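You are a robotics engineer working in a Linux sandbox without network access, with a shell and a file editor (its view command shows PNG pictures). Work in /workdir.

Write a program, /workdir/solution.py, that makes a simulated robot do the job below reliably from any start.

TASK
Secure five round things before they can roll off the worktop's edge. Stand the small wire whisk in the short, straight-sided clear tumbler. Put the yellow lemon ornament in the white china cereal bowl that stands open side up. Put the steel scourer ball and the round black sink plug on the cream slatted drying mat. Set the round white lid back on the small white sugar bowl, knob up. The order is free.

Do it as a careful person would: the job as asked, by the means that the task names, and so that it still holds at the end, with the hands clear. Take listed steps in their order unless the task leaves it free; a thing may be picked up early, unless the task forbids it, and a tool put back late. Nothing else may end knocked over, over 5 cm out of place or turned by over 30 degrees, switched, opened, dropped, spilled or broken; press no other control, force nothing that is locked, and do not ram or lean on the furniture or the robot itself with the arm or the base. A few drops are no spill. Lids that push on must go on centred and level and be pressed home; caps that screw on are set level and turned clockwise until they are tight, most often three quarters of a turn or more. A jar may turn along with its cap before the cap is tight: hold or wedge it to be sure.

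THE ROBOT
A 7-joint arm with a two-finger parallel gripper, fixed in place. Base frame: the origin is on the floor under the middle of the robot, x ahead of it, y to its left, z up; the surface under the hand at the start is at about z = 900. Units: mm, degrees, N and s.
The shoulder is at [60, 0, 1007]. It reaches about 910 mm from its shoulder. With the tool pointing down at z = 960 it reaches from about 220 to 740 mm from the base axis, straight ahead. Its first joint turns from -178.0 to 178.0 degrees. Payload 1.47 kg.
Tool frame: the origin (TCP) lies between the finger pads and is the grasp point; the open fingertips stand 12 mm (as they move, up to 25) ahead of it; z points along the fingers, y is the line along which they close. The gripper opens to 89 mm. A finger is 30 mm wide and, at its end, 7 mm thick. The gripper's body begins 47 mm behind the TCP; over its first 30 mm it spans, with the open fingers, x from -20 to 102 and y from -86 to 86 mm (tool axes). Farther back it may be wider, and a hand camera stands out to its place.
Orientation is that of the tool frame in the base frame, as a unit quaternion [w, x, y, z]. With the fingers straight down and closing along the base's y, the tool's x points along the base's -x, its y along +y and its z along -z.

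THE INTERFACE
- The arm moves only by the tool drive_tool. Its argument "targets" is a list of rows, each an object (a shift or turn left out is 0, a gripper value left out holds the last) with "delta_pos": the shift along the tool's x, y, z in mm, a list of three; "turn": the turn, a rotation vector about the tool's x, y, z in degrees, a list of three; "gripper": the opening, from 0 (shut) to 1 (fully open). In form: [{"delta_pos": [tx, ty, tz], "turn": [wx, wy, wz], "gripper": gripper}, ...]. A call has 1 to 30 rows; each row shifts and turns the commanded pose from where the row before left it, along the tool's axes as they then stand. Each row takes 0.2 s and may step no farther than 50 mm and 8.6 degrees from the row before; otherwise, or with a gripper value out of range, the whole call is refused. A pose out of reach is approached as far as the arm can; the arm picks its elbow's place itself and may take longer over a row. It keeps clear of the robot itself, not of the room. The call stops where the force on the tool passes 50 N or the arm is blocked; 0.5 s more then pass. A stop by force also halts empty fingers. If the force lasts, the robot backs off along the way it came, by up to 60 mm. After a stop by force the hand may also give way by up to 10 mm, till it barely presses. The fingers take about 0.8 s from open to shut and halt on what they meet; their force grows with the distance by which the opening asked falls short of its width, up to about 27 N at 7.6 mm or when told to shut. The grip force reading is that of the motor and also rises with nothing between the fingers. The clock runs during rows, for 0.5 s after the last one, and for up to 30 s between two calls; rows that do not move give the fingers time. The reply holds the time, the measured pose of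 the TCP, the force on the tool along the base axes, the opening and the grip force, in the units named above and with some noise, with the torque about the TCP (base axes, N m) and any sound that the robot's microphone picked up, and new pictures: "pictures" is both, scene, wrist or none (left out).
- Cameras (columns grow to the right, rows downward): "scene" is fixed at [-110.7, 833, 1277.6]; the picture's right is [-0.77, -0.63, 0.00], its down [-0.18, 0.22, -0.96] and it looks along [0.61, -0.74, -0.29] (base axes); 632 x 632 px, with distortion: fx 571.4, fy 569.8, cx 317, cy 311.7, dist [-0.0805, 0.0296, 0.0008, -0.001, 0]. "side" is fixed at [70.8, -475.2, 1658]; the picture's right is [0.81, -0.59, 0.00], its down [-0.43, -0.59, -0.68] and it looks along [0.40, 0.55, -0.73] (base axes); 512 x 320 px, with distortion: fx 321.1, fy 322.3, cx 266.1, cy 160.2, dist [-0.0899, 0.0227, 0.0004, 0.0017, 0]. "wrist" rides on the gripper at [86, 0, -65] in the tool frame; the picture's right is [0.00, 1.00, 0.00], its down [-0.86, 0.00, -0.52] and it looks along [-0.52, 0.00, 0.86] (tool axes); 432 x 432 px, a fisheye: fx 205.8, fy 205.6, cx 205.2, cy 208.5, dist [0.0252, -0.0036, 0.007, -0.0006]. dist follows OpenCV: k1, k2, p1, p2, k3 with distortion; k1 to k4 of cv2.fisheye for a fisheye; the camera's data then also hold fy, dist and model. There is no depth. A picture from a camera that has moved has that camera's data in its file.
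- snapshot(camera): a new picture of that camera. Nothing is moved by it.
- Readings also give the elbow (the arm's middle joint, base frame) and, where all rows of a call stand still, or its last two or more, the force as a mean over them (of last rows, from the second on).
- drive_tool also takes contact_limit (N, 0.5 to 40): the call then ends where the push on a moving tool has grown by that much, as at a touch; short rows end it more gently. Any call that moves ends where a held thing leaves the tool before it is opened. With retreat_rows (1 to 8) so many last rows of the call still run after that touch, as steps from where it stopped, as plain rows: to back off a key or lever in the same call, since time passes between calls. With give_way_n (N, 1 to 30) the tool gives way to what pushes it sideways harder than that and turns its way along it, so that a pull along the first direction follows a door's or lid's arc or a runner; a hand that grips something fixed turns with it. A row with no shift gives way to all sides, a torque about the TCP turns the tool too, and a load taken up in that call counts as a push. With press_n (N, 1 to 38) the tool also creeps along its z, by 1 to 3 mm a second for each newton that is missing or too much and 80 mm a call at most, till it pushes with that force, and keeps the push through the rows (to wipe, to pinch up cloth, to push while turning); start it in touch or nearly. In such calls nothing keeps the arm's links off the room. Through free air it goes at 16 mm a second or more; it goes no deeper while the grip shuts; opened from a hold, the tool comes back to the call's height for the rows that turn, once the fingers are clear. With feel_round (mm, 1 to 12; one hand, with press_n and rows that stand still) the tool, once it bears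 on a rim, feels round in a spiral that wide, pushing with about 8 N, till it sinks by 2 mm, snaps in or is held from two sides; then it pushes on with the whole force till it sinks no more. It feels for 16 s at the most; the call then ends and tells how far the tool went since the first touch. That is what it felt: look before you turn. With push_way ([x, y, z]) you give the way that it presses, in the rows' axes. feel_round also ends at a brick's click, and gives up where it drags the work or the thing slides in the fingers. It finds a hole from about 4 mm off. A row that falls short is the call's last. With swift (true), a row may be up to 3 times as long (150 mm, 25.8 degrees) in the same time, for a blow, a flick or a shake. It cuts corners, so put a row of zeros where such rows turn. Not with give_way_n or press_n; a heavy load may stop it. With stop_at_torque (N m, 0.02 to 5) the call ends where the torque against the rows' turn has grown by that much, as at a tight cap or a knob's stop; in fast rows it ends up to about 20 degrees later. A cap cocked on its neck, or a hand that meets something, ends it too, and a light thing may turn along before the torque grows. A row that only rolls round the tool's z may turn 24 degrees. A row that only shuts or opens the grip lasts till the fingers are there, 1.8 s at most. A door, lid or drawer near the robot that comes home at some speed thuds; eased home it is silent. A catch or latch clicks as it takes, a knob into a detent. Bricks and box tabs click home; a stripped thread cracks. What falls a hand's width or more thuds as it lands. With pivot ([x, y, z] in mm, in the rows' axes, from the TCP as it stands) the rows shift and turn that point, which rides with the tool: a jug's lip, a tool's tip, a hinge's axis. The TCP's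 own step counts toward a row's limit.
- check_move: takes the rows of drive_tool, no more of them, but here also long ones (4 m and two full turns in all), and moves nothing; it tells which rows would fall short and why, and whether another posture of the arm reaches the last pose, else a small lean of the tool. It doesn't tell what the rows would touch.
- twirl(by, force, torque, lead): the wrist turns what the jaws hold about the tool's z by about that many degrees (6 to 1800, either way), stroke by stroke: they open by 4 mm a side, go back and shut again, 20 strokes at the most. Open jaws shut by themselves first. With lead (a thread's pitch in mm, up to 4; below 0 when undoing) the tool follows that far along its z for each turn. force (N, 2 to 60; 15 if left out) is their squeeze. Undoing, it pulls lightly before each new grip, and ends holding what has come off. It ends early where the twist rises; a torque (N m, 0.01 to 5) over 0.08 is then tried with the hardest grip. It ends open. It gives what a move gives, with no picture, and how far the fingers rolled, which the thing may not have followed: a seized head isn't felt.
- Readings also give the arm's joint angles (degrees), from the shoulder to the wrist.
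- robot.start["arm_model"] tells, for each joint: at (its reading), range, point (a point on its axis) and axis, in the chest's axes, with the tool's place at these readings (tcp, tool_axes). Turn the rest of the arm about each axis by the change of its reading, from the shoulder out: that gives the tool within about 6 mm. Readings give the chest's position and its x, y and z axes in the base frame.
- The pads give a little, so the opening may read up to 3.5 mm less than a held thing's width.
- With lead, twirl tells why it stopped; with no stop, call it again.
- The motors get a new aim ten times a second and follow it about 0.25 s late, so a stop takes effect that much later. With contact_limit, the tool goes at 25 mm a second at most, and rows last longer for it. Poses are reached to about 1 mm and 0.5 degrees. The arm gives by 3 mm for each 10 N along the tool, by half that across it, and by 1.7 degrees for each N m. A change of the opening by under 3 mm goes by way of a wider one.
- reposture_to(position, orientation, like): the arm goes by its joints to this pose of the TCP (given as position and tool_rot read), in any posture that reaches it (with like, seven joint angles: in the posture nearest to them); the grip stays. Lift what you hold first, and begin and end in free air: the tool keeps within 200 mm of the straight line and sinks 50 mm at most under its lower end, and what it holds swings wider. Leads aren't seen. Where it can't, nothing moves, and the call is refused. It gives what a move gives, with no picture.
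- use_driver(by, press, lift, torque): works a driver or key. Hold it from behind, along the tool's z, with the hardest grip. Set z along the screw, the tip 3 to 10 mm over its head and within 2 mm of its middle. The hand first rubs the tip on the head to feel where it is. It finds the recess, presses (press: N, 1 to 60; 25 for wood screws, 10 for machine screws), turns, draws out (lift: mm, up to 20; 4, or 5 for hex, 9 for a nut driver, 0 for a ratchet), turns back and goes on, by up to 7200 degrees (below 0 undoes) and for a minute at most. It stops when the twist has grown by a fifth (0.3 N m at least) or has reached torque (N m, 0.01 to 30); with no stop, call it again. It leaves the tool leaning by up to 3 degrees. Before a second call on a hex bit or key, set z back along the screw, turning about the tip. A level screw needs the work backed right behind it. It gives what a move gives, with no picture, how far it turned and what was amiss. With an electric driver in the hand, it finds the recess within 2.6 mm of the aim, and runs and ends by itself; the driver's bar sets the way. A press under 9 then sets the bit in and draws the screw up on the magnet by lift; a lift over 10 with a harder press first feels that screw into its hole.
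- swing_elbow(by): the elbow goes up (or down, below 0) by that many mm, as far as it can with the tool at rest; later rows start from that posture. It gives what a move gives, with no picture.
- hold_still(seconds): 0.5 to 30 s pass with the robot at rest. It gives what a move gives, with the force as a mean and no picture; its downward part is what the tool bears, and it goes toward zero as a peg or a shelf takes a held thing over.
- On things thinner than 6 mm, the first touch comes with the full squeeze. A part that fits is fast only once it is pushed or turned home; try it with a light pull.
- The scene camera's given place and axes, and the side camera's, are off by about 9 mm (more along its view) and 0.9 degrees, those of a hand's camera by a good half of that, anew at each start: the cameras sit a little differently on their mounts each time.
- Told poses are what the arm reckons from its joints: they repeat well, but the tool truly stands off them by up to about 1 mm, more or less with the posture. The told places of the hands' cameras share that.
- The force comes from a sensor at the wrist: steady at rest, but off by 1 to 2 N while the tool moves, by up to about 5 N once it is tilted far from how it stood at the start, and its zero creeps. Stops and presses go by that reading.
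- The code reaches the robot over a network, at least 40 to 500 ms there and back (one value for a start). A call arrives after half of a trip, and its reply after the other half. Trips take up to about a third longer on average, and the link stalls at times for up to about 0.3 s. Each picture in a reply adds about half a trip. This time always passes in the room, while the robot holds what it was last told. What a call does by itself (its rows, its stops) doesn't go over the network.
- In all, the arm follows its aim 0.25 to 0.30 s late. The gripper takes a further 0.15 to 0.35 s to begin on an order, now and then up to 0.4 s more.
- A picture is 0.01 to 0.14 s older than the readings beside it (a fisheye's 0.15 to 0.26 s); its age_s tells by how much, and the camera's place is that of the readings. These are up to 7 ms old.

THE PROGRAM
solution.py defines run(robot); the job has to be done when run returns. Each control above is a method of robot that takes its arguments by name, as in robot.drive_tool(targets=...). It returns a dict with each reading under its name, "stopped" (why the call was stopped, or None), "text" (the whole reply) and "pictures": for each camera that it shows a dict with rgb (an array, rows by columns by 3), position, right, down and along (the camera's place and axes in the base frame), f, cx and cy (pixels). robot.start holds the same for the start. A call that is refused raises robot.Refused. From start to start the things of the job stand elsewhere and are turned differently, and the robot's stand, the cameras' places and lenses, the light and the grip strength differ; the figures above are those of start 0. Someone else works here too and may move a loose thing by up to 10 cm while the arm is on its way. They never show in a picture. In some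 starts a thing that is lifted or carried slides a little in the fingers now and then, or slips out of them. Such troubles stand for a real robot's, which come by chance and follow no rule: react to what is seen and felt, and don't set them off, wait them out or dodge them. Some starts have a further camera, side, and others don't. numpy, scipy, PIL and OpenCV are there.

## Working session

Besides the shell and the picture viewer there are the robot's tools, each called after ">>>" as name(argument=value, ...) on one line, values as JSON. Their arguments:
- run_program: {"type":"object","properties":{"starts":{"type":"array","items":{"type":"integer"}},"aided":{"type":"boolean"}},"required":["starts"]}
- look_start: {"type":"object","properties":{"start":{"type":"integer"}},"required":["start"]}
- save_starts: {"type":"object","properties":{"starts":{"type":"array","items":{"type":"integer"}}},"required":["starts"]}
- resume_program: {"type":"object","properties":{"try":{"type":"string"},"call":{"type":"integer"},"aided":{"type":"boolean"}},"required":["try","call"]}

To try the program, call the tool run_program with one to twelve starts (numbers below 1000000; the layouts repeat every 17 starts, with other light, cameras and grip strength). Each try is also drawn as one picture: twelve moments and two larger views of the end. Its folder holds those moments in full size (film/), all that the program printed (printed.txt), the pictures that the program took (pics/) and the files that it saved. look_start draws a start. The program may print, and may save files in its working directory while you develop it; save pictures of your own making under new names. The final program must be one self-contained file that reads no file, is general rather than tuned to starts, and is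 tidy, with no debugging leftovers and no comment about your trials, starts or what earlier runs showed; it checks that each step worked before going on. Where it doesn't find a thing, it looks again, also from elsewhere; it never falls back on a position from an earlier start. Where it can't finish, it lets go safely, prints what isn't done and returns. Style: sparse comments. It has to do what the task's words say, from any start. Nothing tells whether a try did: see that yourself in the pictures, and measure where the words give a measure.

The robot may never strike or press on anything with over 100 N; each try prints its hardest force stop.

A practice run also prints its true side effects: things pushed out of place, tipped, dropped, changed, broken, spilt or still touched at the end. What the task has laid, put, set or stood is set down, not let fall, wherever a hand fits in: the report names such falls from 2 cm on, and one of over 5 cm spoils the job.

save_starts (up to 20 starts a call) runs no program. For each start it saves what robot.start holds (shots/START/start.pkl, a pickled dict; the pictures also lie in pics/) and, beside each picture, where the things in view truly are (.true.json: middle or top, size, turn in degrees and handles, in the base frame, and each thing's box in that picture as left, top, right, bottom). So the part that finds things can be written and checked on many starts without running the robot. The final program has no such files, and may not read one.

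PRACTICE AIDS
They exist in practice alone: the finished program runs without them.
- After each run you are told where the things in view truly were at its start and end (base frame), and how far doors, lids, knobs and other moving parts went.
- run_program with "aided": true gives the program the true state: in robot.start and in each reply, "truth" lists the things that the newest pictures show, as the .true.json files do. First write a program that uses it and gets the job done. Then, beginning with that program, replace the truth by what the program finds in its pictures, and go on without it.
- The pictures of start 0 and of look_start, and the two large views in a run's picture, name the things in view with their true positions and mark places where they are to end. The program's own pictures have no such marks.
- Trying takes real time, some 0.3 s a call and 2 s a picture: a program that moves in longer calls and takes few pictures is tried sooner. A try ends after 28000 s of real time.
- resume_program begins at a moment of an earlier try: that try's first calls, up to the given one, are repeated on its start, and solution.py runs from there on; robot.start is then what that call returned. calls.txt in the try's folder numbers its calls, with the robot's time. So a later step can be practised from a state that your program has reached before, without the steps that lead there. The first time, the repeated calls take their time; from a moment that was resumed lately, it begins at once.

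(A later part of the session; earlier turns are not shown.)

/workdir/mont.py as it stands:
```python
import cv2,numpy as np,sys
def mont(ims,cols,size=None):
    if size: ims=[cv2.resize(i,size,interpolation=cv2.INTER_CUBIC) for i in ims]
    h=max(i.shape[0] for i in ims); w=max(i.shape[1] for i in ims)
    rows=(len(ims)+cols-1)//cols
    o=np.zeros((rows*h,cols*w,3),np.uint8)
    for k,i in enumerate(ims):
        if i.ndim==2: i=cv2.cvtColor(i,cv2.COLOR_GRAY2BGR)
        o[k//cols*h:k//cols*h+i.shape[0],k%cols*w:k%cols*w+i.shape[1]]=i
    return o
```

View /workdir/v/a.png

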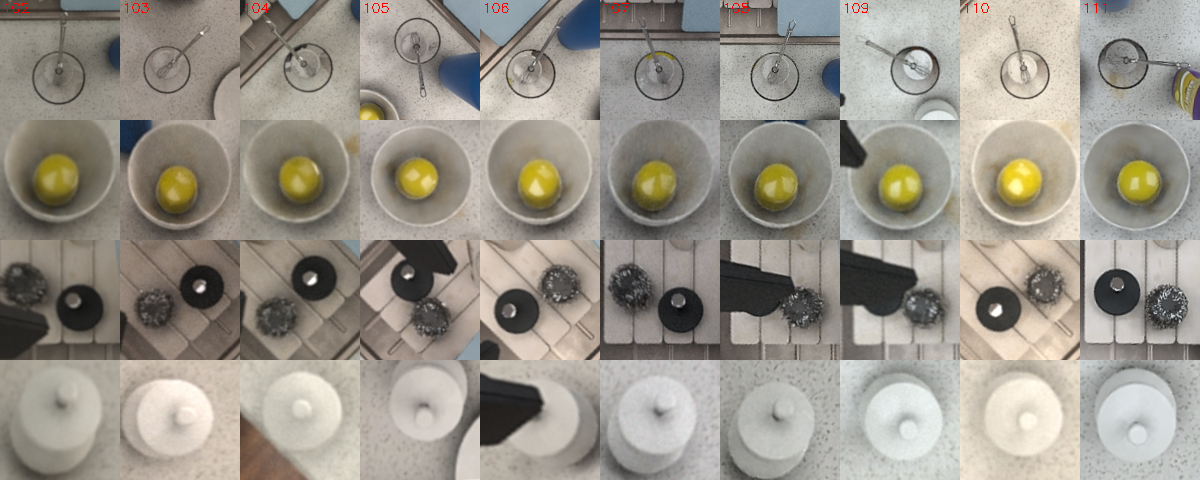

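>>> run_program(starts=[112,113,114,115,116,117,118])

```text
start 112: the program ran to its end; ended at 356 s after 149 calls; force stops 0; side effects: none; picture: runs/026_start112/film.png
truly, at the start (base frame, mm): mini whisk middle [191.0, 555.0, 908.0], turned -42.0 degrees; tumbler middle [374.0, 432.0, 946.0], turned -37.0 degrees; lemon ornament middle [338.0, 533.0, 923.0], turned -132.0 degrees; dirty bowl top [653.0, 502.0, 908.0], turned -22.0 degrees; steel scourer middle [279.0, 282.0, 917.0], turned 62.0 degrees; drying mat top [169.0, 735.0, 914.0], turned -45.0 degrees; sink plug middle [521.0, 63.0, 916.0], turned 106.0 degrees; sugar bowl lid middle [589.0, 188.0, 918.0], turned 44.0 degrees; sugar bowl middle [487.0, 326.0, 932.0], turned -124.0 degrees
truly, at the end (base frame, mm): mini whisk middle [351.0, 441.0, 983.0], turned -108.0 degrees; tumbler middle [374.0, 432.0, 946.0], turned -37.0 degrees; lemon ornament middle [652.0, 501.0, 931.0], turned -78.0 degrees; dirty bowl top [653.0, 502.0, 908.0], turned -22.0 degrees; steel scourer middle [180.0, 664.0, 931.0]; drying mat top [169.0, 735.0, 914.0], turned -45.0 degrees; sink plug middle [99.0, 621.0, 928.0], turned 138.0 degrees; sugar bowl lid middle [487.0, 325.0, 976.0], turned 57.0 degrees; sugar bowl middle [487.0, 326.0, 932.0], turned -124.0 degrees; bottle cap middle [498.0, 676.0, 1096.0], turned -45.0 degrees; drink bottle middle [498.0, 676.0, 1002.0], turned -45.0 degrees; chopping board middle [319.0, 765.0, 977.0], turned -45.0 degrees; bowl middle [284.0, 799.0, 949.0], turned -45.0 degrees; tulip glass middle [87.0, 767.0, 980.0], turned -45.0 degrees; stone drying mat middle [157.0, 757.0, 908.0], turned -45.0 degrees; mat slat middle [118.0,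 718.0, 908.0], turned to 0.0 degrees (shut 0.0, open 178.0)
truly, parts that move: mat slat turns from 0 (shut) to 178 (open) degrees: 1.6 at the start, 1.6 to 1.6 on the way, 1.6 at the end; mat slat turns from 0 (shut) to 178 (open) degrees: 1.6 at the start, 1.6 to 1.6 on the way, 1.6 at the end; mat slat turns from 0 (shut) to 178 (open) degrees: 0.1 at the start, 0 to 0.1 on the way, 0 at the end; pull spout slides from 0 (shut) to 5 (open) mm: -0 at the start, -0 to -0 on the way, -0 at the end; spray bottle trigger turns from 0 (shut) to 20 (open) degrees: -0 at the start, -0 to -0 on the way, -0 at the end; mat slat turns from 0 (shut) to 178 (open) degrees: 0.1 at the start, 0 to 1.6 on the way, 0 at the end; start button slides from 0 (shut) to 2 (open) mm: -0 at the start, -0 to -0 on the way, -0 at the end; power button slides from 0 (shut) to 2 (open) mm: -0 at the start, -0 to -0 on the way, -0 at the end

start 113: the program ran to its end; ended at 339 s after 149 calls; force stops 0; side effects: none; picture: runs/026_start113/film.png
truly, at the start (base frame, mm): mini whisk middle [262.0, 484.0, 908.0], turned -42.0 degrees; tumbler middle [477.0, 513.0, 946.0], turned -163.0 degrees; lemon ornament middle [322.0, 246.0, 923.0], turned -115.0 degrees; dirty bowl top [621.0, 404.0, 908.0], turned -104.0 degrees; steel scourer middle [456.0, 315.0, 917.0], turned 81.0 degrees; drying mat top [240.0, 665.0, 914.0], turned -45.0 degrees; sink plug middle [427.0, 106.0, 916.0], turned 177.0 degrees; sugar bowl lid middle [655.0, 13.0, 918.0], turned 129.0 degrees; sugar bowl middle [603.0, 176.0, 932.0], turned -154.0 degrees; mat slat middle [112.0, 570.0, 907.0], turned to 1.6 degrees (shut 0.0, open 178.0)
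truly, at the end (base frame, mm): mini whisk middle [496.0, 530.0, 982.0], turned 130.0 degrees; tumbler middle [477.0, 513.0, 946.0], turned -163.0 degrees; lemon ornament middle [622.0, 406.0, 931.0], turned -121.0 degrees; dirty bowl top [621.0, 404.0, 908.0], turned -104.0 degrees; steel scourer middle [253.0, 588.0, 931.0]; drying mat top [240.0, 665.0, 914.0], turned -45.0 degrees; sink plug middle [167.0, 554.0, 928.0], turned -165.0 degrees; sugar bowl lid middle [603.0, 177.0, 976.0], turned 146.0 degrees; sugar bowl middle [603.0, 176.0, 932.0], turned -154.0 degrees; chopping board middle [390.0, 695.0, 977.0], turned -45.0 degrees; bottle cap middle [569.0, 605.0, 1096.0], turned -45.0 degrees; bowl middle [355.0, 728.0, 949.0], turned -45.0 degrees; tulip glass middle [158.0, 697.0, 980.0], turned -45.0 degrees; stone drying mat middle [228.0, 686.0, 908.0], turned -45.0 degrees; mat slat middle [189.0, 647.0, 908.0], turned to 0.0 degrees (shut 0.0, open 178.0); drink bottle middle [569.0, 605.0, 1002.0], turned -45.0 degrees
truly, parts that move: mat slat turns from 0 (shut) to 178 (open) degrees: 1.6 at the start, -0 to 1.6 on the way, 0 at the end; mat slat turns from 0 (shut) to 178 (open) degrees: 1.6 at the start, 1.6 to 1.6 on the way, 1.6 at the end; mat slat turns from 0 (shut) to 178 (open) degrees: 1.6 at the start, 1.6 to 1.6 on the way, 1.6 at the end; mat slat turns from 0 (shut) to 178 (open) degrees: 0.1 at the start, 0 to 0.1 on the way, 0 at the end; mat slat turns from 0 (shut) to 178 (open) degrees: -0.1 at the start, -0.1 to -0 on the way, -0 at the end; pull spout slides from 0 (shut) to 5 (open) mm: -0 at the start, -0 to -0 on the way, -0 at the end; start button slides from 0 (shut) to 2 (open) mm: -0 at the start, -0 to -0 on the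 way, -0 at the end; power button slides from 0 (shut) to 2 (open) mm: -0 at the start, -0 to -0 on the way, -0 at the end

start 114: the program ran to its end; ended at 357 s after 149 calls; force stops 0; side effects: none; picture: runs/026_start114/film.png
truly, at the start (base frame, mm): mini whisk middle [297.0, 449.0, 908.0], turned -42.0 degrees; tumbler middle [489.0, 381.0, 946.0], turned -156.0 degrees; lemon ornament middle [384.0, 227.0, 923.0], turned 144.0 degrees; dirty bowl top [721.0, 405.0, 908.0], turned 53.0 degrees; steel scourer middle [580.0, 193.0, 917.0], turned -27.0 degrees; drying mat top [276.0, 629.0, 914.0], turned -45.0 degrees; sink plug middle [671.0, 99.0, 916.0], turned 35.0 degrees; sugar bowl lid middle [472.0, 88.0, 918.0], turned -172.0 degrees; sugar bowl middle [723.0, -24.0, 932.0], turned -27.0 degrees
truly, at the end (base frame, mm): mini whisk middle [474.0, 401.0, 982.0], turned -143.0 degrees; tumbler middle [489.0, 381.0, 946.0], turned -156.0 degrees; lemon ornament middle [721.0, 405.0, 931.0], turned 141.0 degrees; dirty bowl top [721.0, 405.0, 908.0], turned 53.0 degrees; steel scourer middle [282.0, 554.0, 931.0]; drying mat top [276.0, 629.0, 914.0], turned -45.0 degrees; sink plug middle [206.0, 517.0, 928.0], turned 70.0 degrees; sugar bowl lid middle [722.0, -23.0, 976.0], turned 173.0 degrees; sugar bowl middle [723.0, -24.0, 932.0], turned -27.0 degrees; chopping board middle [425.0, 659.0, 977.0], turned -45.0 degrees; tulip glass middle [193.0, 661.0, 980.0], turned -45.0 degrees; bowl middle [390.0, 693.0, 949.0], turned -45.0 degrees; stone drying mat middle [263.0, 651.0, 908.0], turned -45.0 degrees; bottle cap middle [604.0, 570.0, 1096.0], turned -45.0 degrees; mat slat middle [224.0, 612.0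, 908.0], turned to 0.0 degrees (shut 0.0, open 178.0); mat slat middle [302.0, 690.0, 908.0], turned to -0.0 degrees (shut 0.0, open 178.0)
truly, parts that move: mat slat turns from 0 (shut) to 178 (open) degrees: 1.6 at the start, 1.6 to 1.6 on the way, 1.6 at the end; mat slat turns from 0 (shut) to 178 (open) degrees: 1.6 at the start, 1.6 to 1.6 on the way, 1.6 at the end; mat slat turns from 0 (shut) to 178 (open) degrees: 0.1 at the start, 0 to 0.1 on the way, 0 at the end; mat slat turns from 0 (shut) to 178 (open) degrees: -0.1 at the start, -0.1 to -0 on the way, -0 at the end; pull spout slides from 0 (shut) to 5 (open) mm: -0 at the start, -0 to -0 on the way, -0 at the end; cutlery drawer slides from 0 (shut) to 420 (open) mm: 0 at the start, 0 to 0 on the way, 0 at the end; spray bottle trigger turns from 0 (shut) to 20 (open) degrees: -0 at the start, -0 to -0 on the way, -0 at the end; mat slat turns from 0 (shut) to 178 (open) degrees: 0 at the start, 0 to 0 on the way, 0 at the end

start 115: the program ran to its end; ended at 343 s after 158 calls; force stops 0; side effects: none; picture: runs/026_start115/film.png
truly, at the start (base frame, mm): mini whisk middle [332.0, 484.0, 908.0], turned -42.0 degrees; tumbler middle [449.0, 412.0, 946.0], turned 68.0 degrees; lemon ornament middle [370.0, 291.0, 923.0], turned 51.0 degrees; dirty bowl top [760.0, 397.0, 908.0], turned -121.0 degrees; steel scourer middle [571.0, 270.0, 917.0], turned 24.0 degrees; drying mat top [311.0, 665.0, 914.0], turned -45.0 degrees; sink plug middle [461.0, 143.0, 916.0], turned -21.0 degrees; sugar bowl lid middle [728.0, -75.0, 918.0], turned 28.0 degrees; sugar bowl middle [627.0, 103.0, 932.0], turned -47.0 degrees
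truly, at the end (base frame, mm): mini whisk middle [428.0, 427.0, 982.0], turned -130.0 degrees; tumbler middle [449.0, 412.0, 946.0], turned 68.0 degrees; lemon ornament middle [762.0, 396.0, 931.0], turned 46.0 degrees; dirty bowl top [760.0, 397.0, 908.0], turned -121.0 degrees; steel scourer middle [323.0, 593.0, 931.0]; drying mat top [311.0, 665.0, 914.0], turned -45.0 degrees; sink plug middle [241.0, 553.0, 928.0], turned 1.0 degrees; sugar bowl lid middle [627.0, 103.0, 976.0], turned 44.0 degrees; sugar bowl middle [627.0, 103.0, 932.0], turned -47.0 degrees; tulip glass middle [228.0, 697.0, 980.0], turned -45.0 degrees; chopping board middle [461.0, 695.0, 977.0], turned -45.0 degrees; mat slat middle [260.0, 648.0, 908.0], turned to 0.0 degrees (shut 0.0, open 178.0); mat slat middle [221.0, 609.0, 907.0], turned to 1.6 degrees (shut 0.0, open 178.0); stone drying mat middle [298.0, 686.0, 908.0], turned -45.0 degrees; bowl middle [425.0, 729.0, 949.0], turned -45.0 degrees; mat slat middle [182.0, 570.0, 907.0], turned to 1.6 degrees (shut 0.0, open 178.0)
truly, parts that move: mat slat turns from 0 (shut) to 178 (open) degrees: 1.6 at the start, 0.1 to 1.6 on the way, 0.1 at the end; mat slat turns from 0 (shut) to 178 (open) degrees: 1.6 at the start, 1.6 to 1.6 on the way, 1.6 at the end; mat slat turns from 0 (shut) to 178 (open) degrees: 1.6 at the start, 1.6 to 1.6 on the way, 1.6 at the end; mat slat turns from 0 (shut) to 178 (open) degrees: 0.1 at the start, 0 to 0.1 on the way, 0 at the end; pull spout slides from 0 (shut) to 5 (open) mm: -0 at the start, -0 to -0 on the way, -0 at the end; cutlery drawer slides from 0 (shut) to 420 (open) mm: 0 at the start, 0 to 0 on the way, 0 at the end; mat slat turns from 0 (shut) to 178 (open) degrees: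 -0.1 at the start, -0.1 to -0 on the way, -0 at the end; start button slides from 0 (shut) to 2 (open) mm: -0 at the start, -0 to -0 on the way, -0 at the end

start 116: the program ran to its end; ended at 362 s after 152 calls; force stops 0; side effects: none; picture: runs/026_start116/film.png
truly, at the start (base frame, mm): mini whisk middle [261.0, 484.0, 908.0], turned -42.0 degrees; tumbler middle [433.0, 372.0, 946.0], turned 62.0 degrees; lemon ornament middle [276.0, 283.0, 923.0], turned 48.0 degrees; dirty bowl top [688.0, 458.0, 908.0], turned -164.0 degrees; steel scourer middle [505.0, 296.0, 917.0], turned -52.0 degrees; drying mat top [240.0, 665.0, 914.0], turned -45.0 degrees; sink plug middle [491.0, 45.0, 916.0], turned -53.0 degrees; sugar bowl lid middle [668.0, -63.0, 918.0], turned -20.0 degrees; sugar bowl middle [587.0, 123.0, 932.0], turned -15.0 degrees; mat slat middle [111.0, 570.0, 907.0], turned to 1.6 degrees (shut 0.0, open 178.0); mat slat middle [150.0, 609.0, 907.0], turned to 1.6 degrees (shut 0.0, open 178.0); tulip glass middle [157.0, 697.0, 980.0], turned -45.0 degrees; mat slat middle [189.0, 648.0, 908.0], turned to 0.1 degrees (shut 0.0, open 178.0)
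truly, at the end (base frame, mm): mini whisk middle [412.0, 387.0, 983.0], turned -122.0 degrees; tumbler middle [433.0, 372.0, 946.0], turned 62.0 degrees; lemon ornament middle [688.0, 458.0, 931.0], turned 31.0 degrees; dirty bowl top [688.0, 458.0, 908.0], turned -164.0 degrees; steel scourer middle [194.0, 539.0, 930.0]; drying mat top [240.0, 665.0, 914.0], turned -45.0 degrees; sink plug middle [251.0, 606.0, 929.0], turned 29.0 degrees; sugar bowl lid middle [587.0, 122.0, 976.0], turned -1.0 degrees; sugar bowl middle [587.0, 123.0, 932.0], turned -15.0 degrees; chopping board middle [390.0, 695.0, 977.0], turned -45.0 degrees; bottle cap middle [568.0, 606.0, 1096.0], turned -45.0 degrees; bowl middle [355.0, 729.0, 949.0], turned -45.0 degrees; tulip glass middle [157.0, 697.0, 980.0], turned -45.0 degrees; stone drying mat middle [228.0, 686.0, 908.0], turned -45.0 degrees; mat slat middle [189.0, 648.0, 908.0], turned to 0.0 degrees (shut 0.0, open 178.0); drink bottle middle [568.0, 606.0, 1002.0], turned -45.0 degrees
truly, parts that move: mat slat turns from 0 (shut) to 178 (open) degrees: 1.6 at the start, 1.6 to 1.6 on the way, 1.6 at the end; mat slat turns from 0 (shut) to 178 (open) degrees: 1.6 at the start, 1.6 to 1.6 on the way, 1.6 at the end; mat slat turns from 0 (shut) to 178 (open) degrees: 0.1 at the start, 0 to 0.1 on the way, 0 at the end; mat slat turns from 0 (shut) to 178 (open) degrees: -0.1 at the start, -0.1 to -0 on the way, -0 at the end; pull spout slides from 0 (shut) to 5 (open) mm: -0 at the start, -0 to -0 on the way, -0 at the end; mat slat turns from 0 (shut) to 178 (open) degrees: 0 at the start, 0 to 0 on the way, 0 at the end

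start 117: the program ran to its end; ended at 339 s after 150 calls; force stops 0; side effects: none; picture: runs/026_start117/film.png
truly, at the start (base frame, mm): mini whisk middle [477.0, 207.0, 908.0], turned -87.0 degrees; tumbler middle [596.0, -9.0, 946.0], turned -90.0 degrees; lemon ornament middle [418.0, 74.0, 923.0], turned 157.0 degrees; dirty bowl top [764.0, -130.0, 908.0], turned -20.0 degrees; steel scourer middle [490.0, -51.0, 917.0], turned 83.0 degrees; drying mat top [590.0, 350.0, 914.0], turned -90.0 degrees; sink plug middle [377.0, -65.0, 916.0], turned 121.0 degrees; sugar bowl lid middle [355.0, -362.0, 918.0], turned -85.0 degrees; sugar bowl middle [510.0, -230.0, 932.0], turned -90.0 degrees; bottle cap middle [780.0, 76.0, 1096.0], turned -90.0 degrees
truly, at the end (base frame, mm): mini whisk middle [591.0, 15.0, 983.0], turned -166.0 degrees; tumbler middle [596.0, -9.0, 946.0], turned -90.0 degrees; lemon ornament middle [764.0, -129.0, 931.0], turned 135.0 degrees; dirty bowl top [764.0, -130.0, 908.0], turned -19.0 degrees; steel scourer middle [539.0, 293.0, 931.0]; drying mat top [590.0, 350.0, 914.0], turned -90.0 degrees; sink plug middle [460.0, 323.0, 928.0], turned 126.0 degrees; sugar bowl lid middle [510.0, -229.0, 976.0], turned -62.0 degrees; sugar bowl middle [510.0, -230.0, 932.0], turned -90.0 degrees; bottle cap middle [780.0, 76.0, 1096.0], turned -90.0 degrees; chopping board middle [717.0, 265.0, 977.0], turned -90.0 degrees; bowl middle [716.0, 314.0, 949.0], turned -90.0 degrees; drink bottle middle [780.0, 76.0, 1002.0], turned -90.0 degrees; tulip glass middle [554.0, 431.0, 980.0], turned -90.0 degrees; mat slat middle [651.0, 374.0, 908.0], turned to -0.0 degrees (shut 0.0, open 178.0); stone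 drying mat middle [596.0, 374.0, 908.0], turned -90.0 degrees
truly, parts that move: mat slat turns from 0 (shut) to 178 (open) degrees: 1.6 at the start, 1.6 to 1.6 on the way, 1.6 at the end; mat slat turns from 0 (shut) to 178 (open) degrees: 1.6 at the start, 1.6 to 1.6 on the way, 1.6 at the end; mat slat turns from 0 (shut) to 178 (open) degrees: 0.1 at the start, 0 to 0.1 on the way, 0 at the end; mat slat turns from 0 (shut) to 178 (open) degrees: -0.1 at the start, -0.1 to -0 on the way, -0 at the end; pull spout slides from 0 (shut) to 5 (open) mm: -0 at the start, -0 to -0 on the way, -0 at the end; spray bottle trigger turns from 0 (shut) to 20 (open) degrees: -0 at the start, -0 to -0 on the way, -0 at the end; mat slat turns from 0 (shut) to 178 (open) degrees: -0.1 at the start, -0.1 to 1.6 on the way, -0 at the end; power button slides from 0 (shut) to 2 (open) mm: -0 at the start, -0 to -0 on the way, -0 at the end

start 118: the program ran to its end; ended at 333 s after 150 calls; force stops 0; side effects: none; picture: runs/026_start118/film.png
truly, at the start (base frame, mm): mini whisk middle [261.0, 555.0, 908.0], turned -42.0 degrees; tumbler middle [386.0, 547.0, 946.0], turned -130.0 degrees; lemon ornament middle [508.0, 358.0, 923.0], turned 45.0 degrees; steel scourer middle [375.0, 304.0, 917.0], turned -45.0 degrees; drying mat top [240.0, 735.0, 914.0], turned -45.0 degrees; sink plug middle [438.0, 226.0, 916.0], turned -45.0 degrees; sugar bowl lid middle [600.0, 17.0, 918.0], turned -53.0 degrees; sugar bowl middle [634.0, 223.0, 932.0], turned -142.0 degrees
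truly, at the end (base frame, mm): mini whisk middle [370.0, 568.0, 982.0], turned -147.0 degrees; tumbler middle [386.0, 547.0, 946.0], turned -130.0 degrees; lemon ornament middle [653.0, 466.0, 931.0], turned 45.0 degrees; dirty bowl top [652.0, 464.0, 908.0], turned 12.0 degrees; steel scourer middle [173.0, 621.0, 930.0]; drying mat top [240.0, 735.0, 914.0], turned -45.0 degrees; sink plug middle [250.0, 659.0, 929.0], turned 43.0 degrees; sugar bowl lid middle [634.0, 223.0, 976.0], turned -33.0 degrees; sugar bowl middle [634.0, 223.0, 932.0], turned -142.0 degrees; bottle cap middle [568.0, 676.0, 1096.0], turned -45.0 degrees; chopping board middle [390.0, 765.0, 977.0], turned -45.0 degrees; tulip glass middle [157.0, 767.0, 980.0], turned -45.0 degrees; bowl middle [355.0, 799.0, 949.0], turned -45.0 degrees; drink bottle middle [568.0, 676.0, 1002.0], turned -45.0 degrees; mat slat middle [189.0, 718.0, 908.0], turned to 0.0 degrees (shut 0.0, open 178.0); mat slat middle [150.0, 679.0, 907.0], turned to 1.6 degrees (shut 0.0, open 178.0)
truly, parts that move: mat slat turns from 0 (shut) to 178 (open) degrees: 1.6 at the start, 1.6 to 1.6 on the way, 1.6 at the end; mat slat turns from 0 (shut) to 178 (open) degrees: 1.6 at the start, 1.6 to 1.6 on the way, 1.6 at the end; mat slat turns from 0 (shut) to 178 (open) degrees: 0.1 at the start, 0 to 0.1 on the way, 0 at the end; pull spout slides from 0 (shut) to 5 (open) mm: -0 at the start, -0 to -0 on the way, -0 at the end; start button slides from 0 (shut) to 2 (open) mm: -0 at the start, -0 to -0 on the way, -0 at the end; power button slides from 0 (shut) to 2 (open) mm: -0 at the start, -0 to -0 on the way, -0 at the end; mat slat turns from 0 (shut) to 178 (open) degrees: -0.1 at the start, -0.1 to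 -0 on the way, -0 at the end; mat slat turns from 0 (shut) to 178 (open) degrees: -0 at the start, -0 to -0 on the way, -0 at the end
```

```bash
cd /workdir && cmp solution.py final_v1.py && echo same && ls runs | tail -20 && cat t70.py && for s in 112 113 114 115 116 117 118; do echo == $s; cat runs/026_start$s/printed.txt | tail -15; ls runs/026_start$s; done
```

```text
same
024_start77
024_start78
024_start79
025_start102
025_start103
025_start104
025_start105
025_start106
025_start107
025_start108
025_start109
025_start110
025_start111
026_start112
026_start113
026_start114
026_start115
026_start116
026_start117
026_start118
import glob,json,sys; sys.path.insert(0,'.')
from final_v1 import *
from mont import mont
END={102:[(630,166),(746,-56),(505,405),(471,-131)],103:[(684,327),(689,516),(248,608),(670,37)],104:[(404,491),(617,405),(222,571),(517,34)],105:[(507,-460),(402,-599),(575,-139),(50,-654)],106:[(468,615),(668,472),(212,648),(519,342)],107:[(581,208),(771,-36),(505,403),(507,-157)],108:[(636,118),(757,-73),(503,307),(502,-145)],109:[(487,-85),(700,-98),(502,307),(546,-214)],110:[(538,373),(753,413),(318,611),(727,207)],111:[(825,-108),(653,-166),(504,253),(421,-438)]}
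rows=[]
for s,pl in END.items():
    V=[]
    for p in sorted(glob.glob('runs/025_start%d/pics/*_wrist.png'%s))[-6:]:
        j=json.load(open(p[:-4]+'.json')); v=View.__new__(View)
        v.at=np.array(j['position']); v.axes=np.stack([j['right'],j['down'],j['along']],1); v.f=np.array([j.get('f',j.get('fx')),j['fy']]); v.c=np.array([j['cx'],j['cy']]); v.k=np.array(j['dist']); v.im=cv2.imread(p); V.append(v)
    col=[]
    for xy,z,h in zip(pl,(990,945,920,965),(95,90,105,60)):
        c=np.array([*xy,z],float); v=min(V,key=lambda v:np.linalg.norm(v.project(c)-[210,170])+apart(v.at,c)*.5)
        im=cv2.remap(v.im,v.project(square(c,h,h/60,z)[::-1]).astype(np.float32),None,cv2.INTER_CUBIC)[:120,:120]; col.append(im)
    im=np.ascontiguousarray(np.vstack(col)); cv2.putText(im,str(s),(2,12),0,0.45,(0,0,255),1); rows.append(im)
cv2.imwrite('v/a.png',np.hstack(rows))
== 112
calls.txt
film
film.png
pics
printed.txt
solution.py
== 113
calls.txt
film
film.png
pics
printed.txt
solution.py
== 114
calls.txt
film
film.png
pics
printed.txt
solution.py
== 115
calls.txt
film
film.png
pics
printed.txt
solution.py
== 116
calls.txt
film
film.png
pics
printed.txt
solution.py
== 117
calls.txt
film
film.png
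pics
printed.txt
solution.py
== 118
calls.txt
film
film.png
pics
printed.txt
solution.py
```

```bash
cd /workdir && cat runs/026_start115/calls.txt | cut -c1-150 | head -170; echo; for s in 112 113 114 115 116 117 118; do echo $s $(ls runs/026_start$s/pics/*_wrist.png | xargs -n1 basename | cut -d_ -f1 | tr '\n' ' '); ls runs/026_start$s/film; done
```

```text
1 3.5 s reposture_to
2 4.3 s drive_tool
3 5.2 s drive_tool
4 8.4 s drive_tool
5 10.1 s drive_tool
6 12.0 s drive_tool
7 12.8 s drive_tool
8 14.8 s drive_tool
9 15.6 s drive_tool
10 17.6 s drive_tool
11 18.4 s drive_tool
12 21.3 s drive_tool
13 22.9 s drive_tool
14 25.8 s drive_tool
15 27.4 s drive_tool
16 29.5 s drive_tool
17 30.3 s drive_tool
18 32.4 s drive_tool
19 33.2 s drive_tool
20 66.7 s drive_tool
21 73.4 s drive_tool
22 74.2 s drive_tool
23 75.4 s drive_tool
24 78.6 s drive_tool
25 79.5 s drive_tool
26 81.0 s drive_tool
27 83.2 s drive_tool
28 84.7 s drive_tool
29 86.1 s drive_tool
30 87.7 s drive_tool
31 91.6 s drive_tool
32 95.8 s drive_tool
33 97.1 s drive_tool
34 99.5 s drive_tool
35 101.0 s drive_tool
36 102.2 s drive_tool
37 103.1 s drive_tool
38 104.6 s drive_tool
39 105.8 s drive_tool
40 106.9 s drive_tool
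41 108.1 s drive_tool
42 108.9 s drive_tool
43 112.5 s drive_tool
44 114.1 s drive_tool
45 115.0 s drive_tool
46 116.9 s drive_tool
47 120.1 s drive_tool
48 120.9 s drive_tool
49 122.5 s drive_tool
50 124.7 s drive_tool
51 126.1 s drive_tool
52 127.6 s drive_tool
53 128.8 s drive_tool
54 132.2 s drive_tool
55 133.6 s drive_tool
56 134.9 s drive_tool
57 137.5 s drive_tool
58 138.7 s drive_tool
59 139.9 s drive_tool
60 141.6 s drive_tool
61 143.0 s drive_tool
62 144.8 s drive_tool
63 145.7 s drive_tool
64 148.1 s drive_tool
65 149.9 s drive_tool
66 150.8 s drive_tool
67 151.9 s drive_tool
68 155.1 s drive_tool
69 156.0 s drive_tool
70 157.5 s drive_tool
71 158.3 s drive_tool
72 159.3 s drive_tool
73 160.1 s drive_tool
74 161.7 s drive_tool
75 162.5 s drive_tool
76 163.7 s drive_tool
77 166.9 s drive_tool
78 167.7 s drive_tool
79 169.3 s drive_tool
80 171.5 s drive_tool
81 173.5 s drive_tool
82 174.9 s drive_tool
83 176.4 s drive_tool
84 178.5 s drive_tool
85 179.4 s drive_tool
86 181.3 s drive_tool
87 184.8 s drive_tool
88 187.4 s drive_tool
89 188.7 s drive_tool
90 190.1 s drive_tool
91 191.3 s drive_tool
92 193.3 s drive_tool
93 195.2 s drive_tool
94 196.1 s drive_tool
95 199.4 s drive_tool
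96 200.6 s drive_tool
97 201.5 s drive_tool
98 203.2 s drive_tool
99 207.3 s drive_tool
100 208.1 s drive_tool
101 209.7 s drive_tool
102 211.9 s drive_tool
103 213.6 s drive_tool
104 215.0 s drive_tool
105 216.3 s drive_tool
106 218.5 s drive_tool
107 219.4 s drive_tool
108 221.1 s drive_tool
109 222.3 s drive_tool
110 225.0 s drive_tool
111 226.3 s drive_tool
112 227.3 s drive_tool
113 228.7 s drive_tool
114 229.6 s drive_tool
115 232.2 s drive_tool
116 233.1 s drive_tool
117 234.3 s drive_tool
118 236.1 s drive_tool
119 237.0 s drive_tool
120 238.2 s drive_tool
121 239.0 s drive_tool
122 263.8 s drive_tool
123 267.6 s drive_tool
124 268.4 s drive_tool
125 274.8 s drive_tool
126 275.9 s drive_tool
127 276.7 s drive_tool
128 282.6 s drive_tool
129 286.6 s drive_tool
130 287.5 s drive_tool
131 291.2 s drive_tool
132 292.0 s drive_tool
133 293.5 s drive_tool
134 294.9 s drive_tool
135 298.1 s drive_tool
136 302.3 s drive_tool
137 303.1 s drive_tool
138 304.5 s drive_tool
139 308.5 s drive_tool
140 310.9 s drive_tool
141 312.4 s drive_tool
142 313.9 s drive_tool
143 315.2 s drive_tool
144 316.8 s drive_tool
145 320.7 s drive_tool
146 322.9 s drive_tool
147 323.7 s drive_tool
148 325.0 s drive_tool
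149 325.8 s drive_tool
150 327.6 s drive_tool
151 330.0 s drive_tool
152 330.9 s drive_tool
153 333.5 s drive_tool
154 334.4 s drive_tool
155 337.4 s drive_tool
156 339.1 s drive_tool
157 342.1 s drive_tool
158 343.0 s drive_tool

112 000 003 006 009 011 014 016 019 022 024 029 033 047 053 057 061 079 083 087 097 107 111 114 122 138 142 145 149 157 168 171 174 176 178 180
00_0s.png
01_18s.png
02_68s.png
03_85s.png
04_103s.png
05_128s.png
06_152s.png
07_181s.png
08_217s.png
09_272s.png
10_320s.png
11_356s.png
113 000 003 006 009 011 014 016 019 021 024 029 033 047 053 058 062 080 084 087 096 107 110 114 122 137 141 144 148 158 169 171 174 176 179 181
00_0s.png
01_17s.png
02_63s.png
03_81s.png
04_98s.png
05_117s.png
06_138s.png
07_165s.png
08_194s.png
09_250s.png
10_294s.png
11_339s.png
114 000 003 006 009 011 014 016 019 022 024 029 033 050 056 060 064 083 086 090 098 108 112 115 123 139 143 146 150 158 169 171 174 177 179 181
00_0s.png
01_18s.png
02_66s.png
03_83s.png
04_99s.png
05_120s.png
06_144s.png
07_171s.png
08_204s.png
09_244s.png
10_308s.png
11_357s.png
115 000 003 006 009 011 014 016 019 022 024 029 033 049 055 059 062 081 084 088 093 095 098 107 117 121 124 132 148 152 155 159 167 178 180 183 186 188 190
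00_0s.png
01_18s.png
02_67s.png
03_85s.png
04_102s.png
05_121s.png
06_143s.png
07_168s.png
08_199s.png
09_237s.png
10_298s.png
11_343s.png
116 000 005 007 010 012 015 017 020 023 025 030 034 049 055 059 063 083 086 090 099 110 113 117 125 141 145 148 152 160 171 174 177 179 181 183
00_0s.png
01_19s.png
02_69s.png
03_86s.png
04_108s.png
05_133s.png
06_150s.png
07_179s.png
08_212s.png
09_250s.png
10_309s.png
11_362s.png
117 000 003 006 009 011 014 016 019 022 024 029 033 050 056 060 064 080 084 088 097 108 111 115 122 138 142 145 149 157 168 170 173 175 177 180
00_0s.png
01_17s.png
02_66s.png
03_78s.png
04_101s.png
05_120s.png
06_145s.png
07_173s.png
08_205s.png
09_229s.png
10_299s.png
11_339s.png
118 000 005 008 010 013 015 018 021 023 026 031 035 049 055 059 063 083 086 090 098 109 112 116 124 140 144 147 151 159 170 173 176 178 180 183
00_0s.png
01_18s.png
02_36s.png
03_80s.png
04_97s.png
05_118s.png
06_148s.png
07_174s.png
08_204s.png
09_253s.png
10_299s.png
11_333s.png
```

View /workdir/runs/026_start115/film.png

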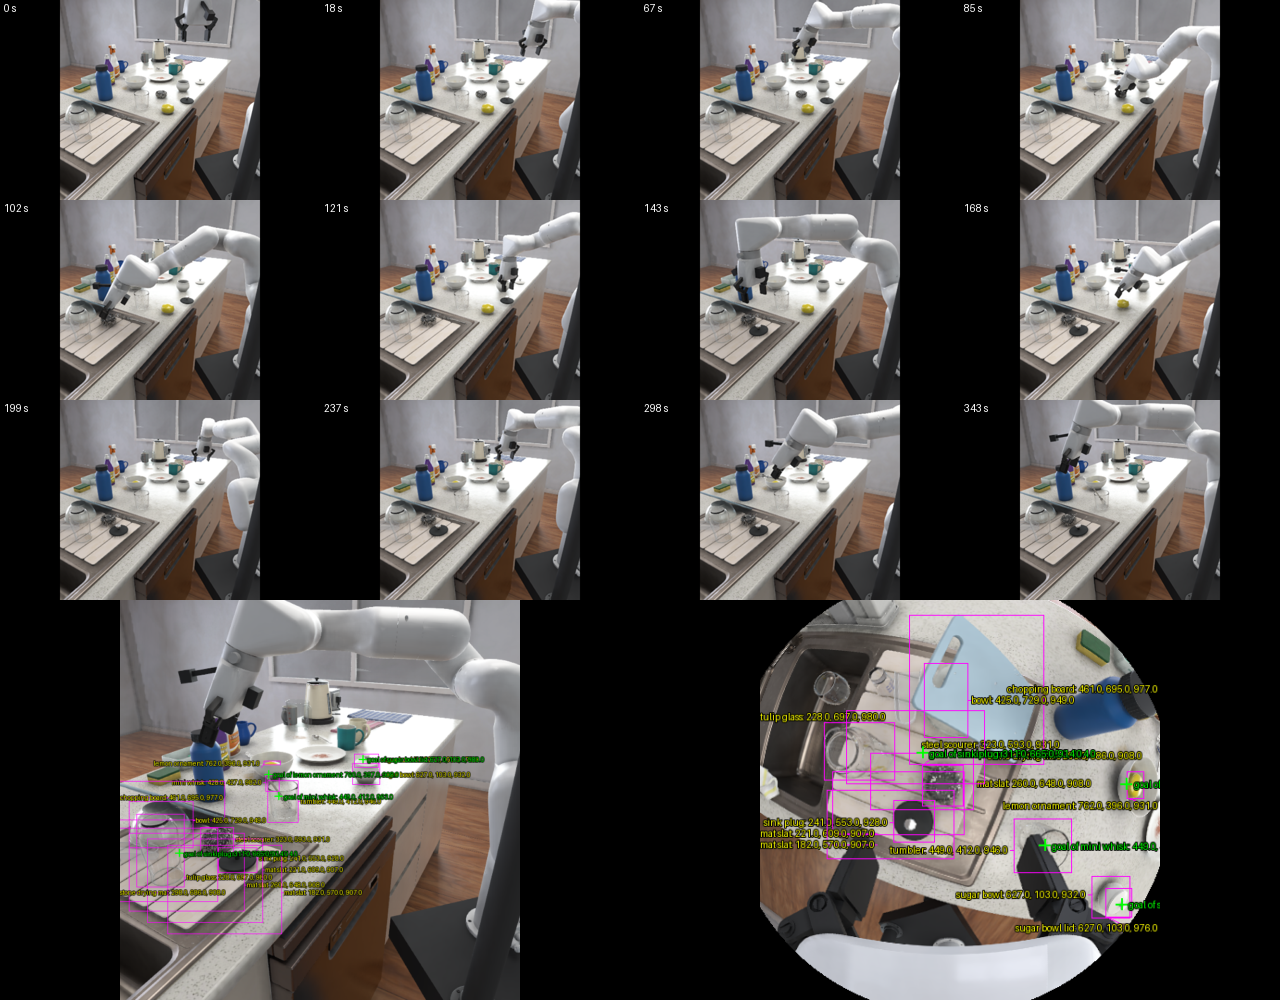

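```bash
cd /workdir && head -3 runs/026_start116/calls.txt runs/026_start118/calls.txt && python - <<'E'
import cv2,numpy as np,glob
ims=[cv2.imread('runs/026_start115/pics/%03d_wrist.png'%k) for k in (84,88,93,95,98,107)]
cv2.imwrite('v/a.png',np.vstack([np.hstack(ims[:3]),np.hstack(ims[3:])]))
cols=[]
for s in range(112,119):
    ps=sorted(glob.glob('runs/026_start%d/pics/*_wrist.png'%s))[-4:]
    col=np.hstack([cv2.resize(cv2.imread(p)[:340],(346,272),interpolation=cv2.INTER_AREA) for p in ps])
    cv2.putText(col,str(s),(2,18),0,0.7,(0,0,255),2); cols.append(col)
cv2.imwrite('v/b.png',np.vstack(cols[:4])); cv2.imwrite('v/c.png',np.vstack(cols[4:]))
E
```

```text
==> runs/026_start116/calls.txt <==
1 1.1 s drive_tool
2 4.2 s reposture_to
3 5.2 s drive_tool

==> runs/026_start118/calls.txt <==
1 1.1 s drive_tool
2 4.8 s reposture_to
3 5.7 s drive_tool
```

View /workdir/v/a.png

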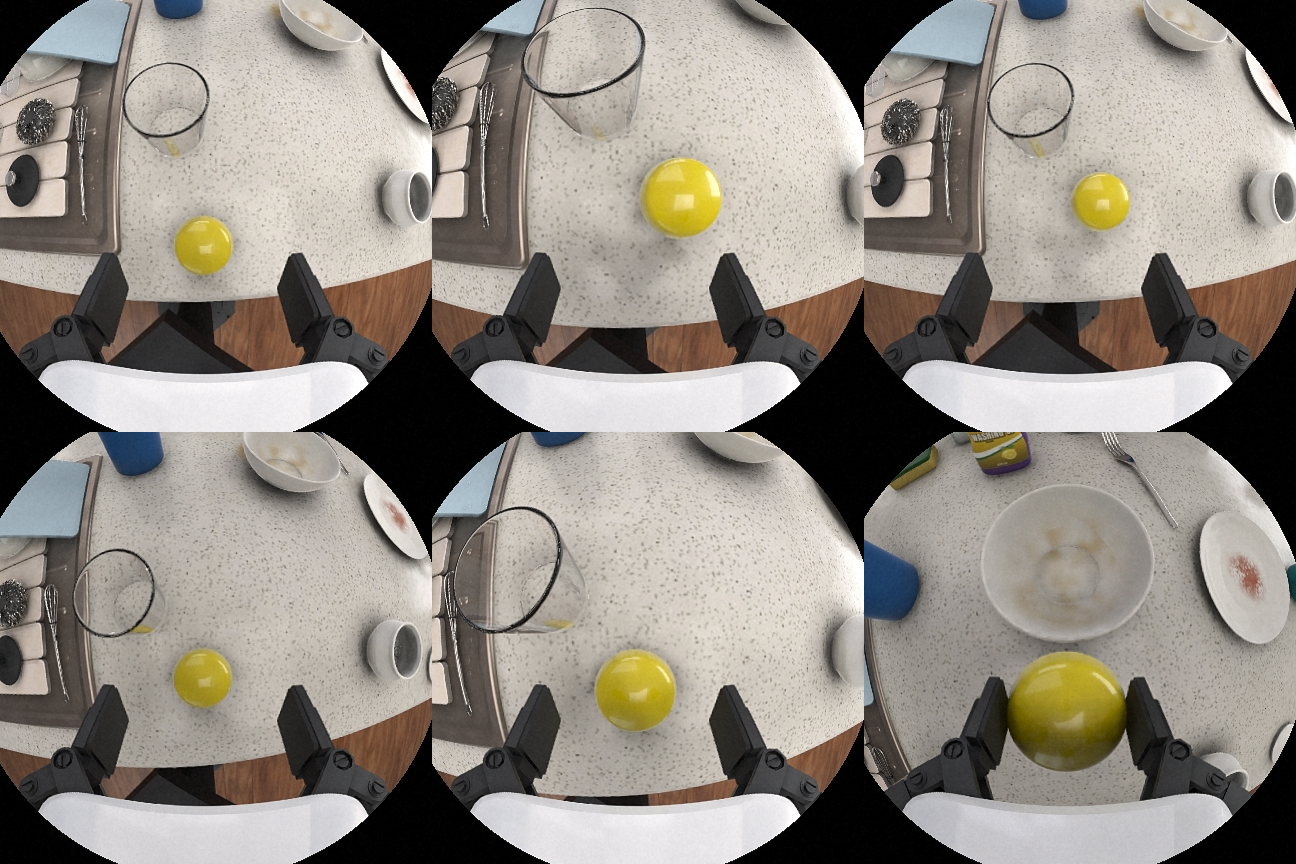

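View /workdir/v/b.png

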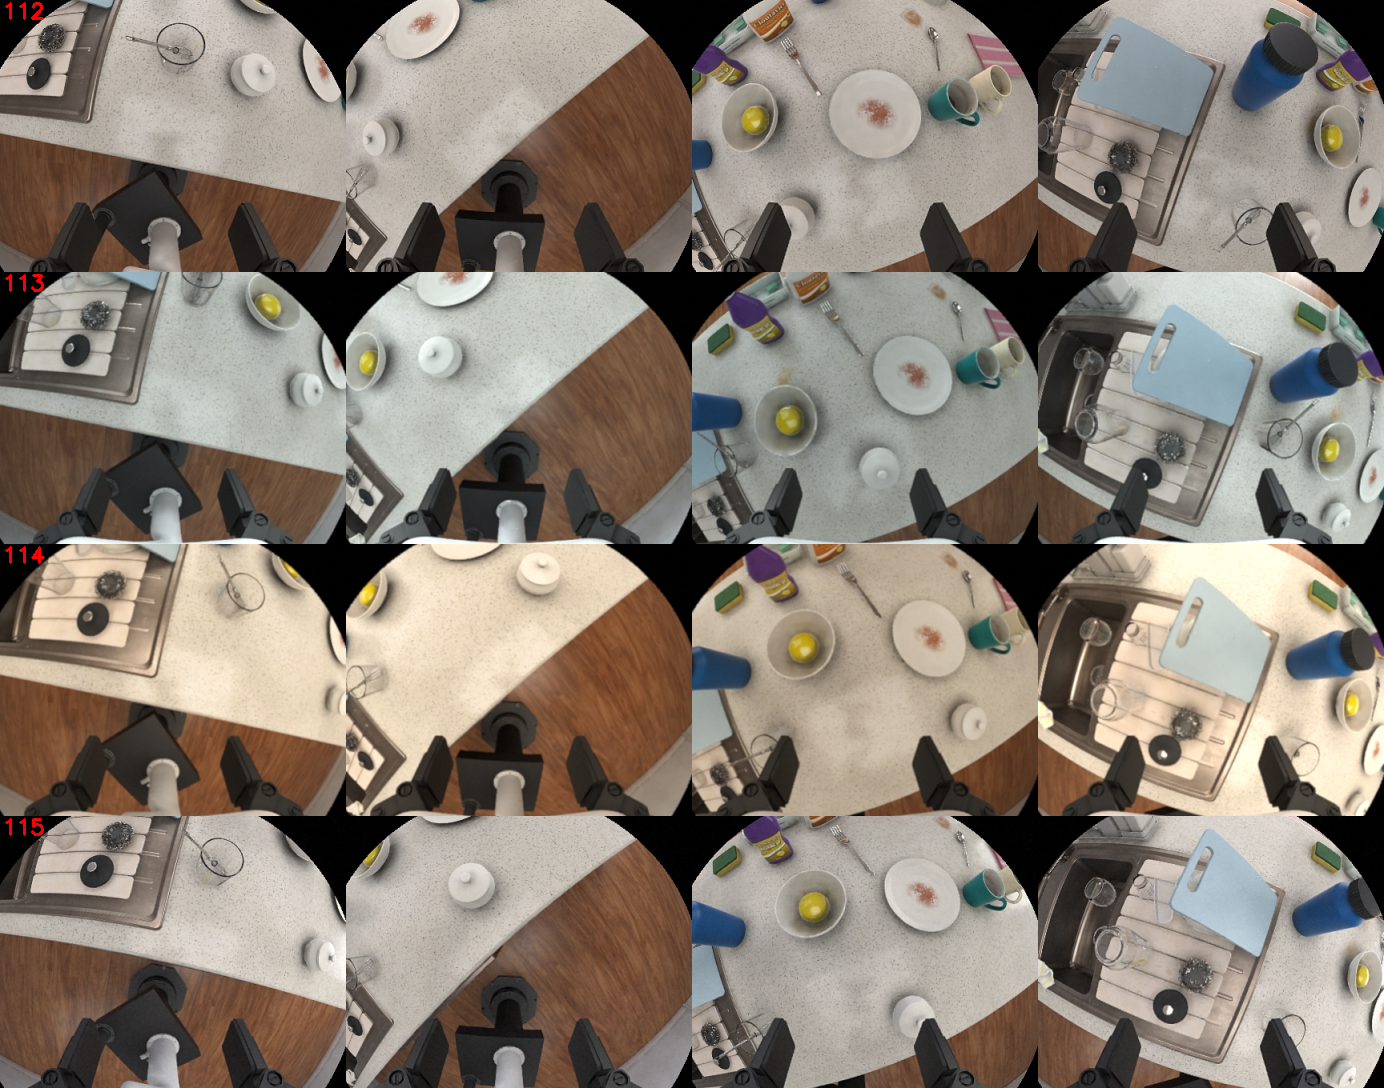

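View /workdir/v/c.png

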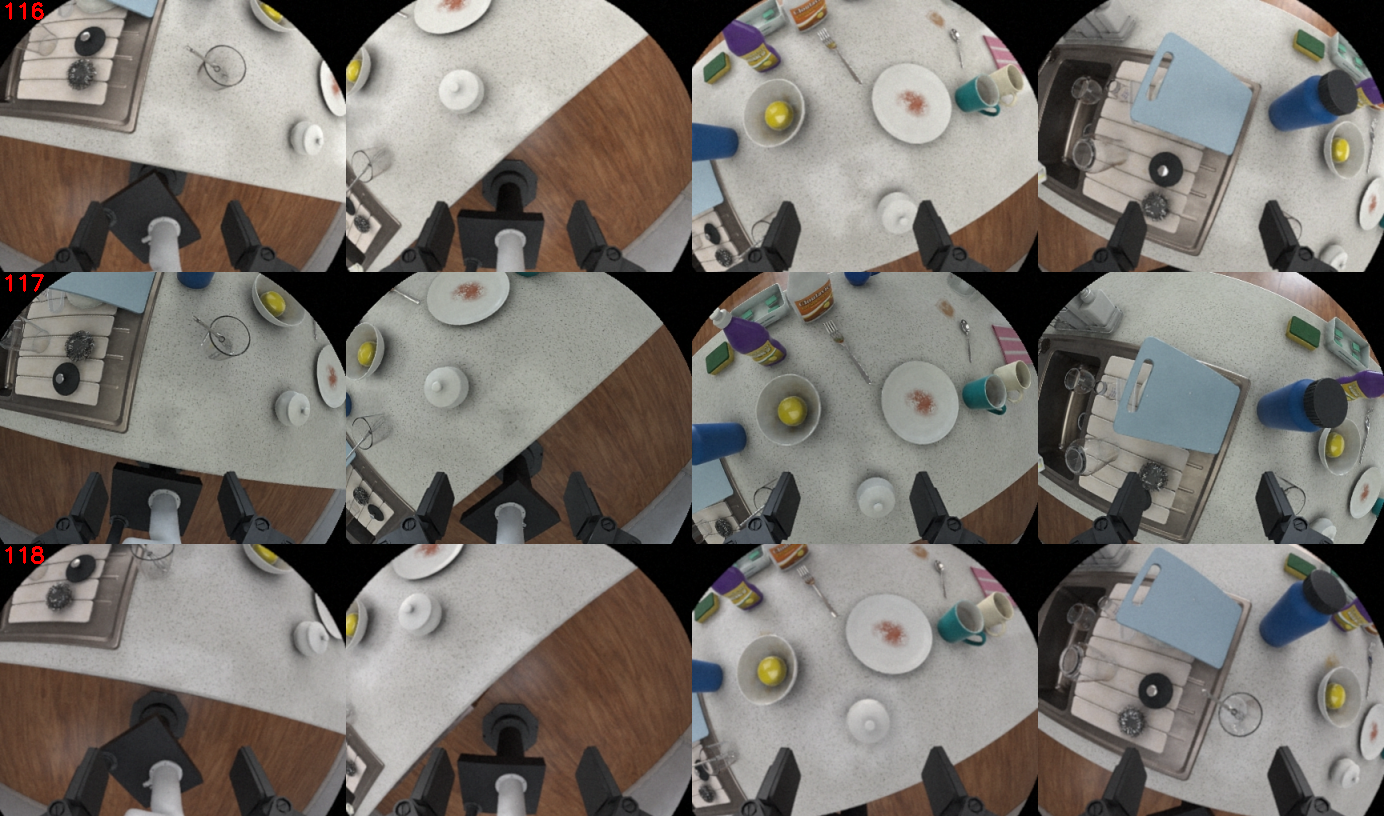

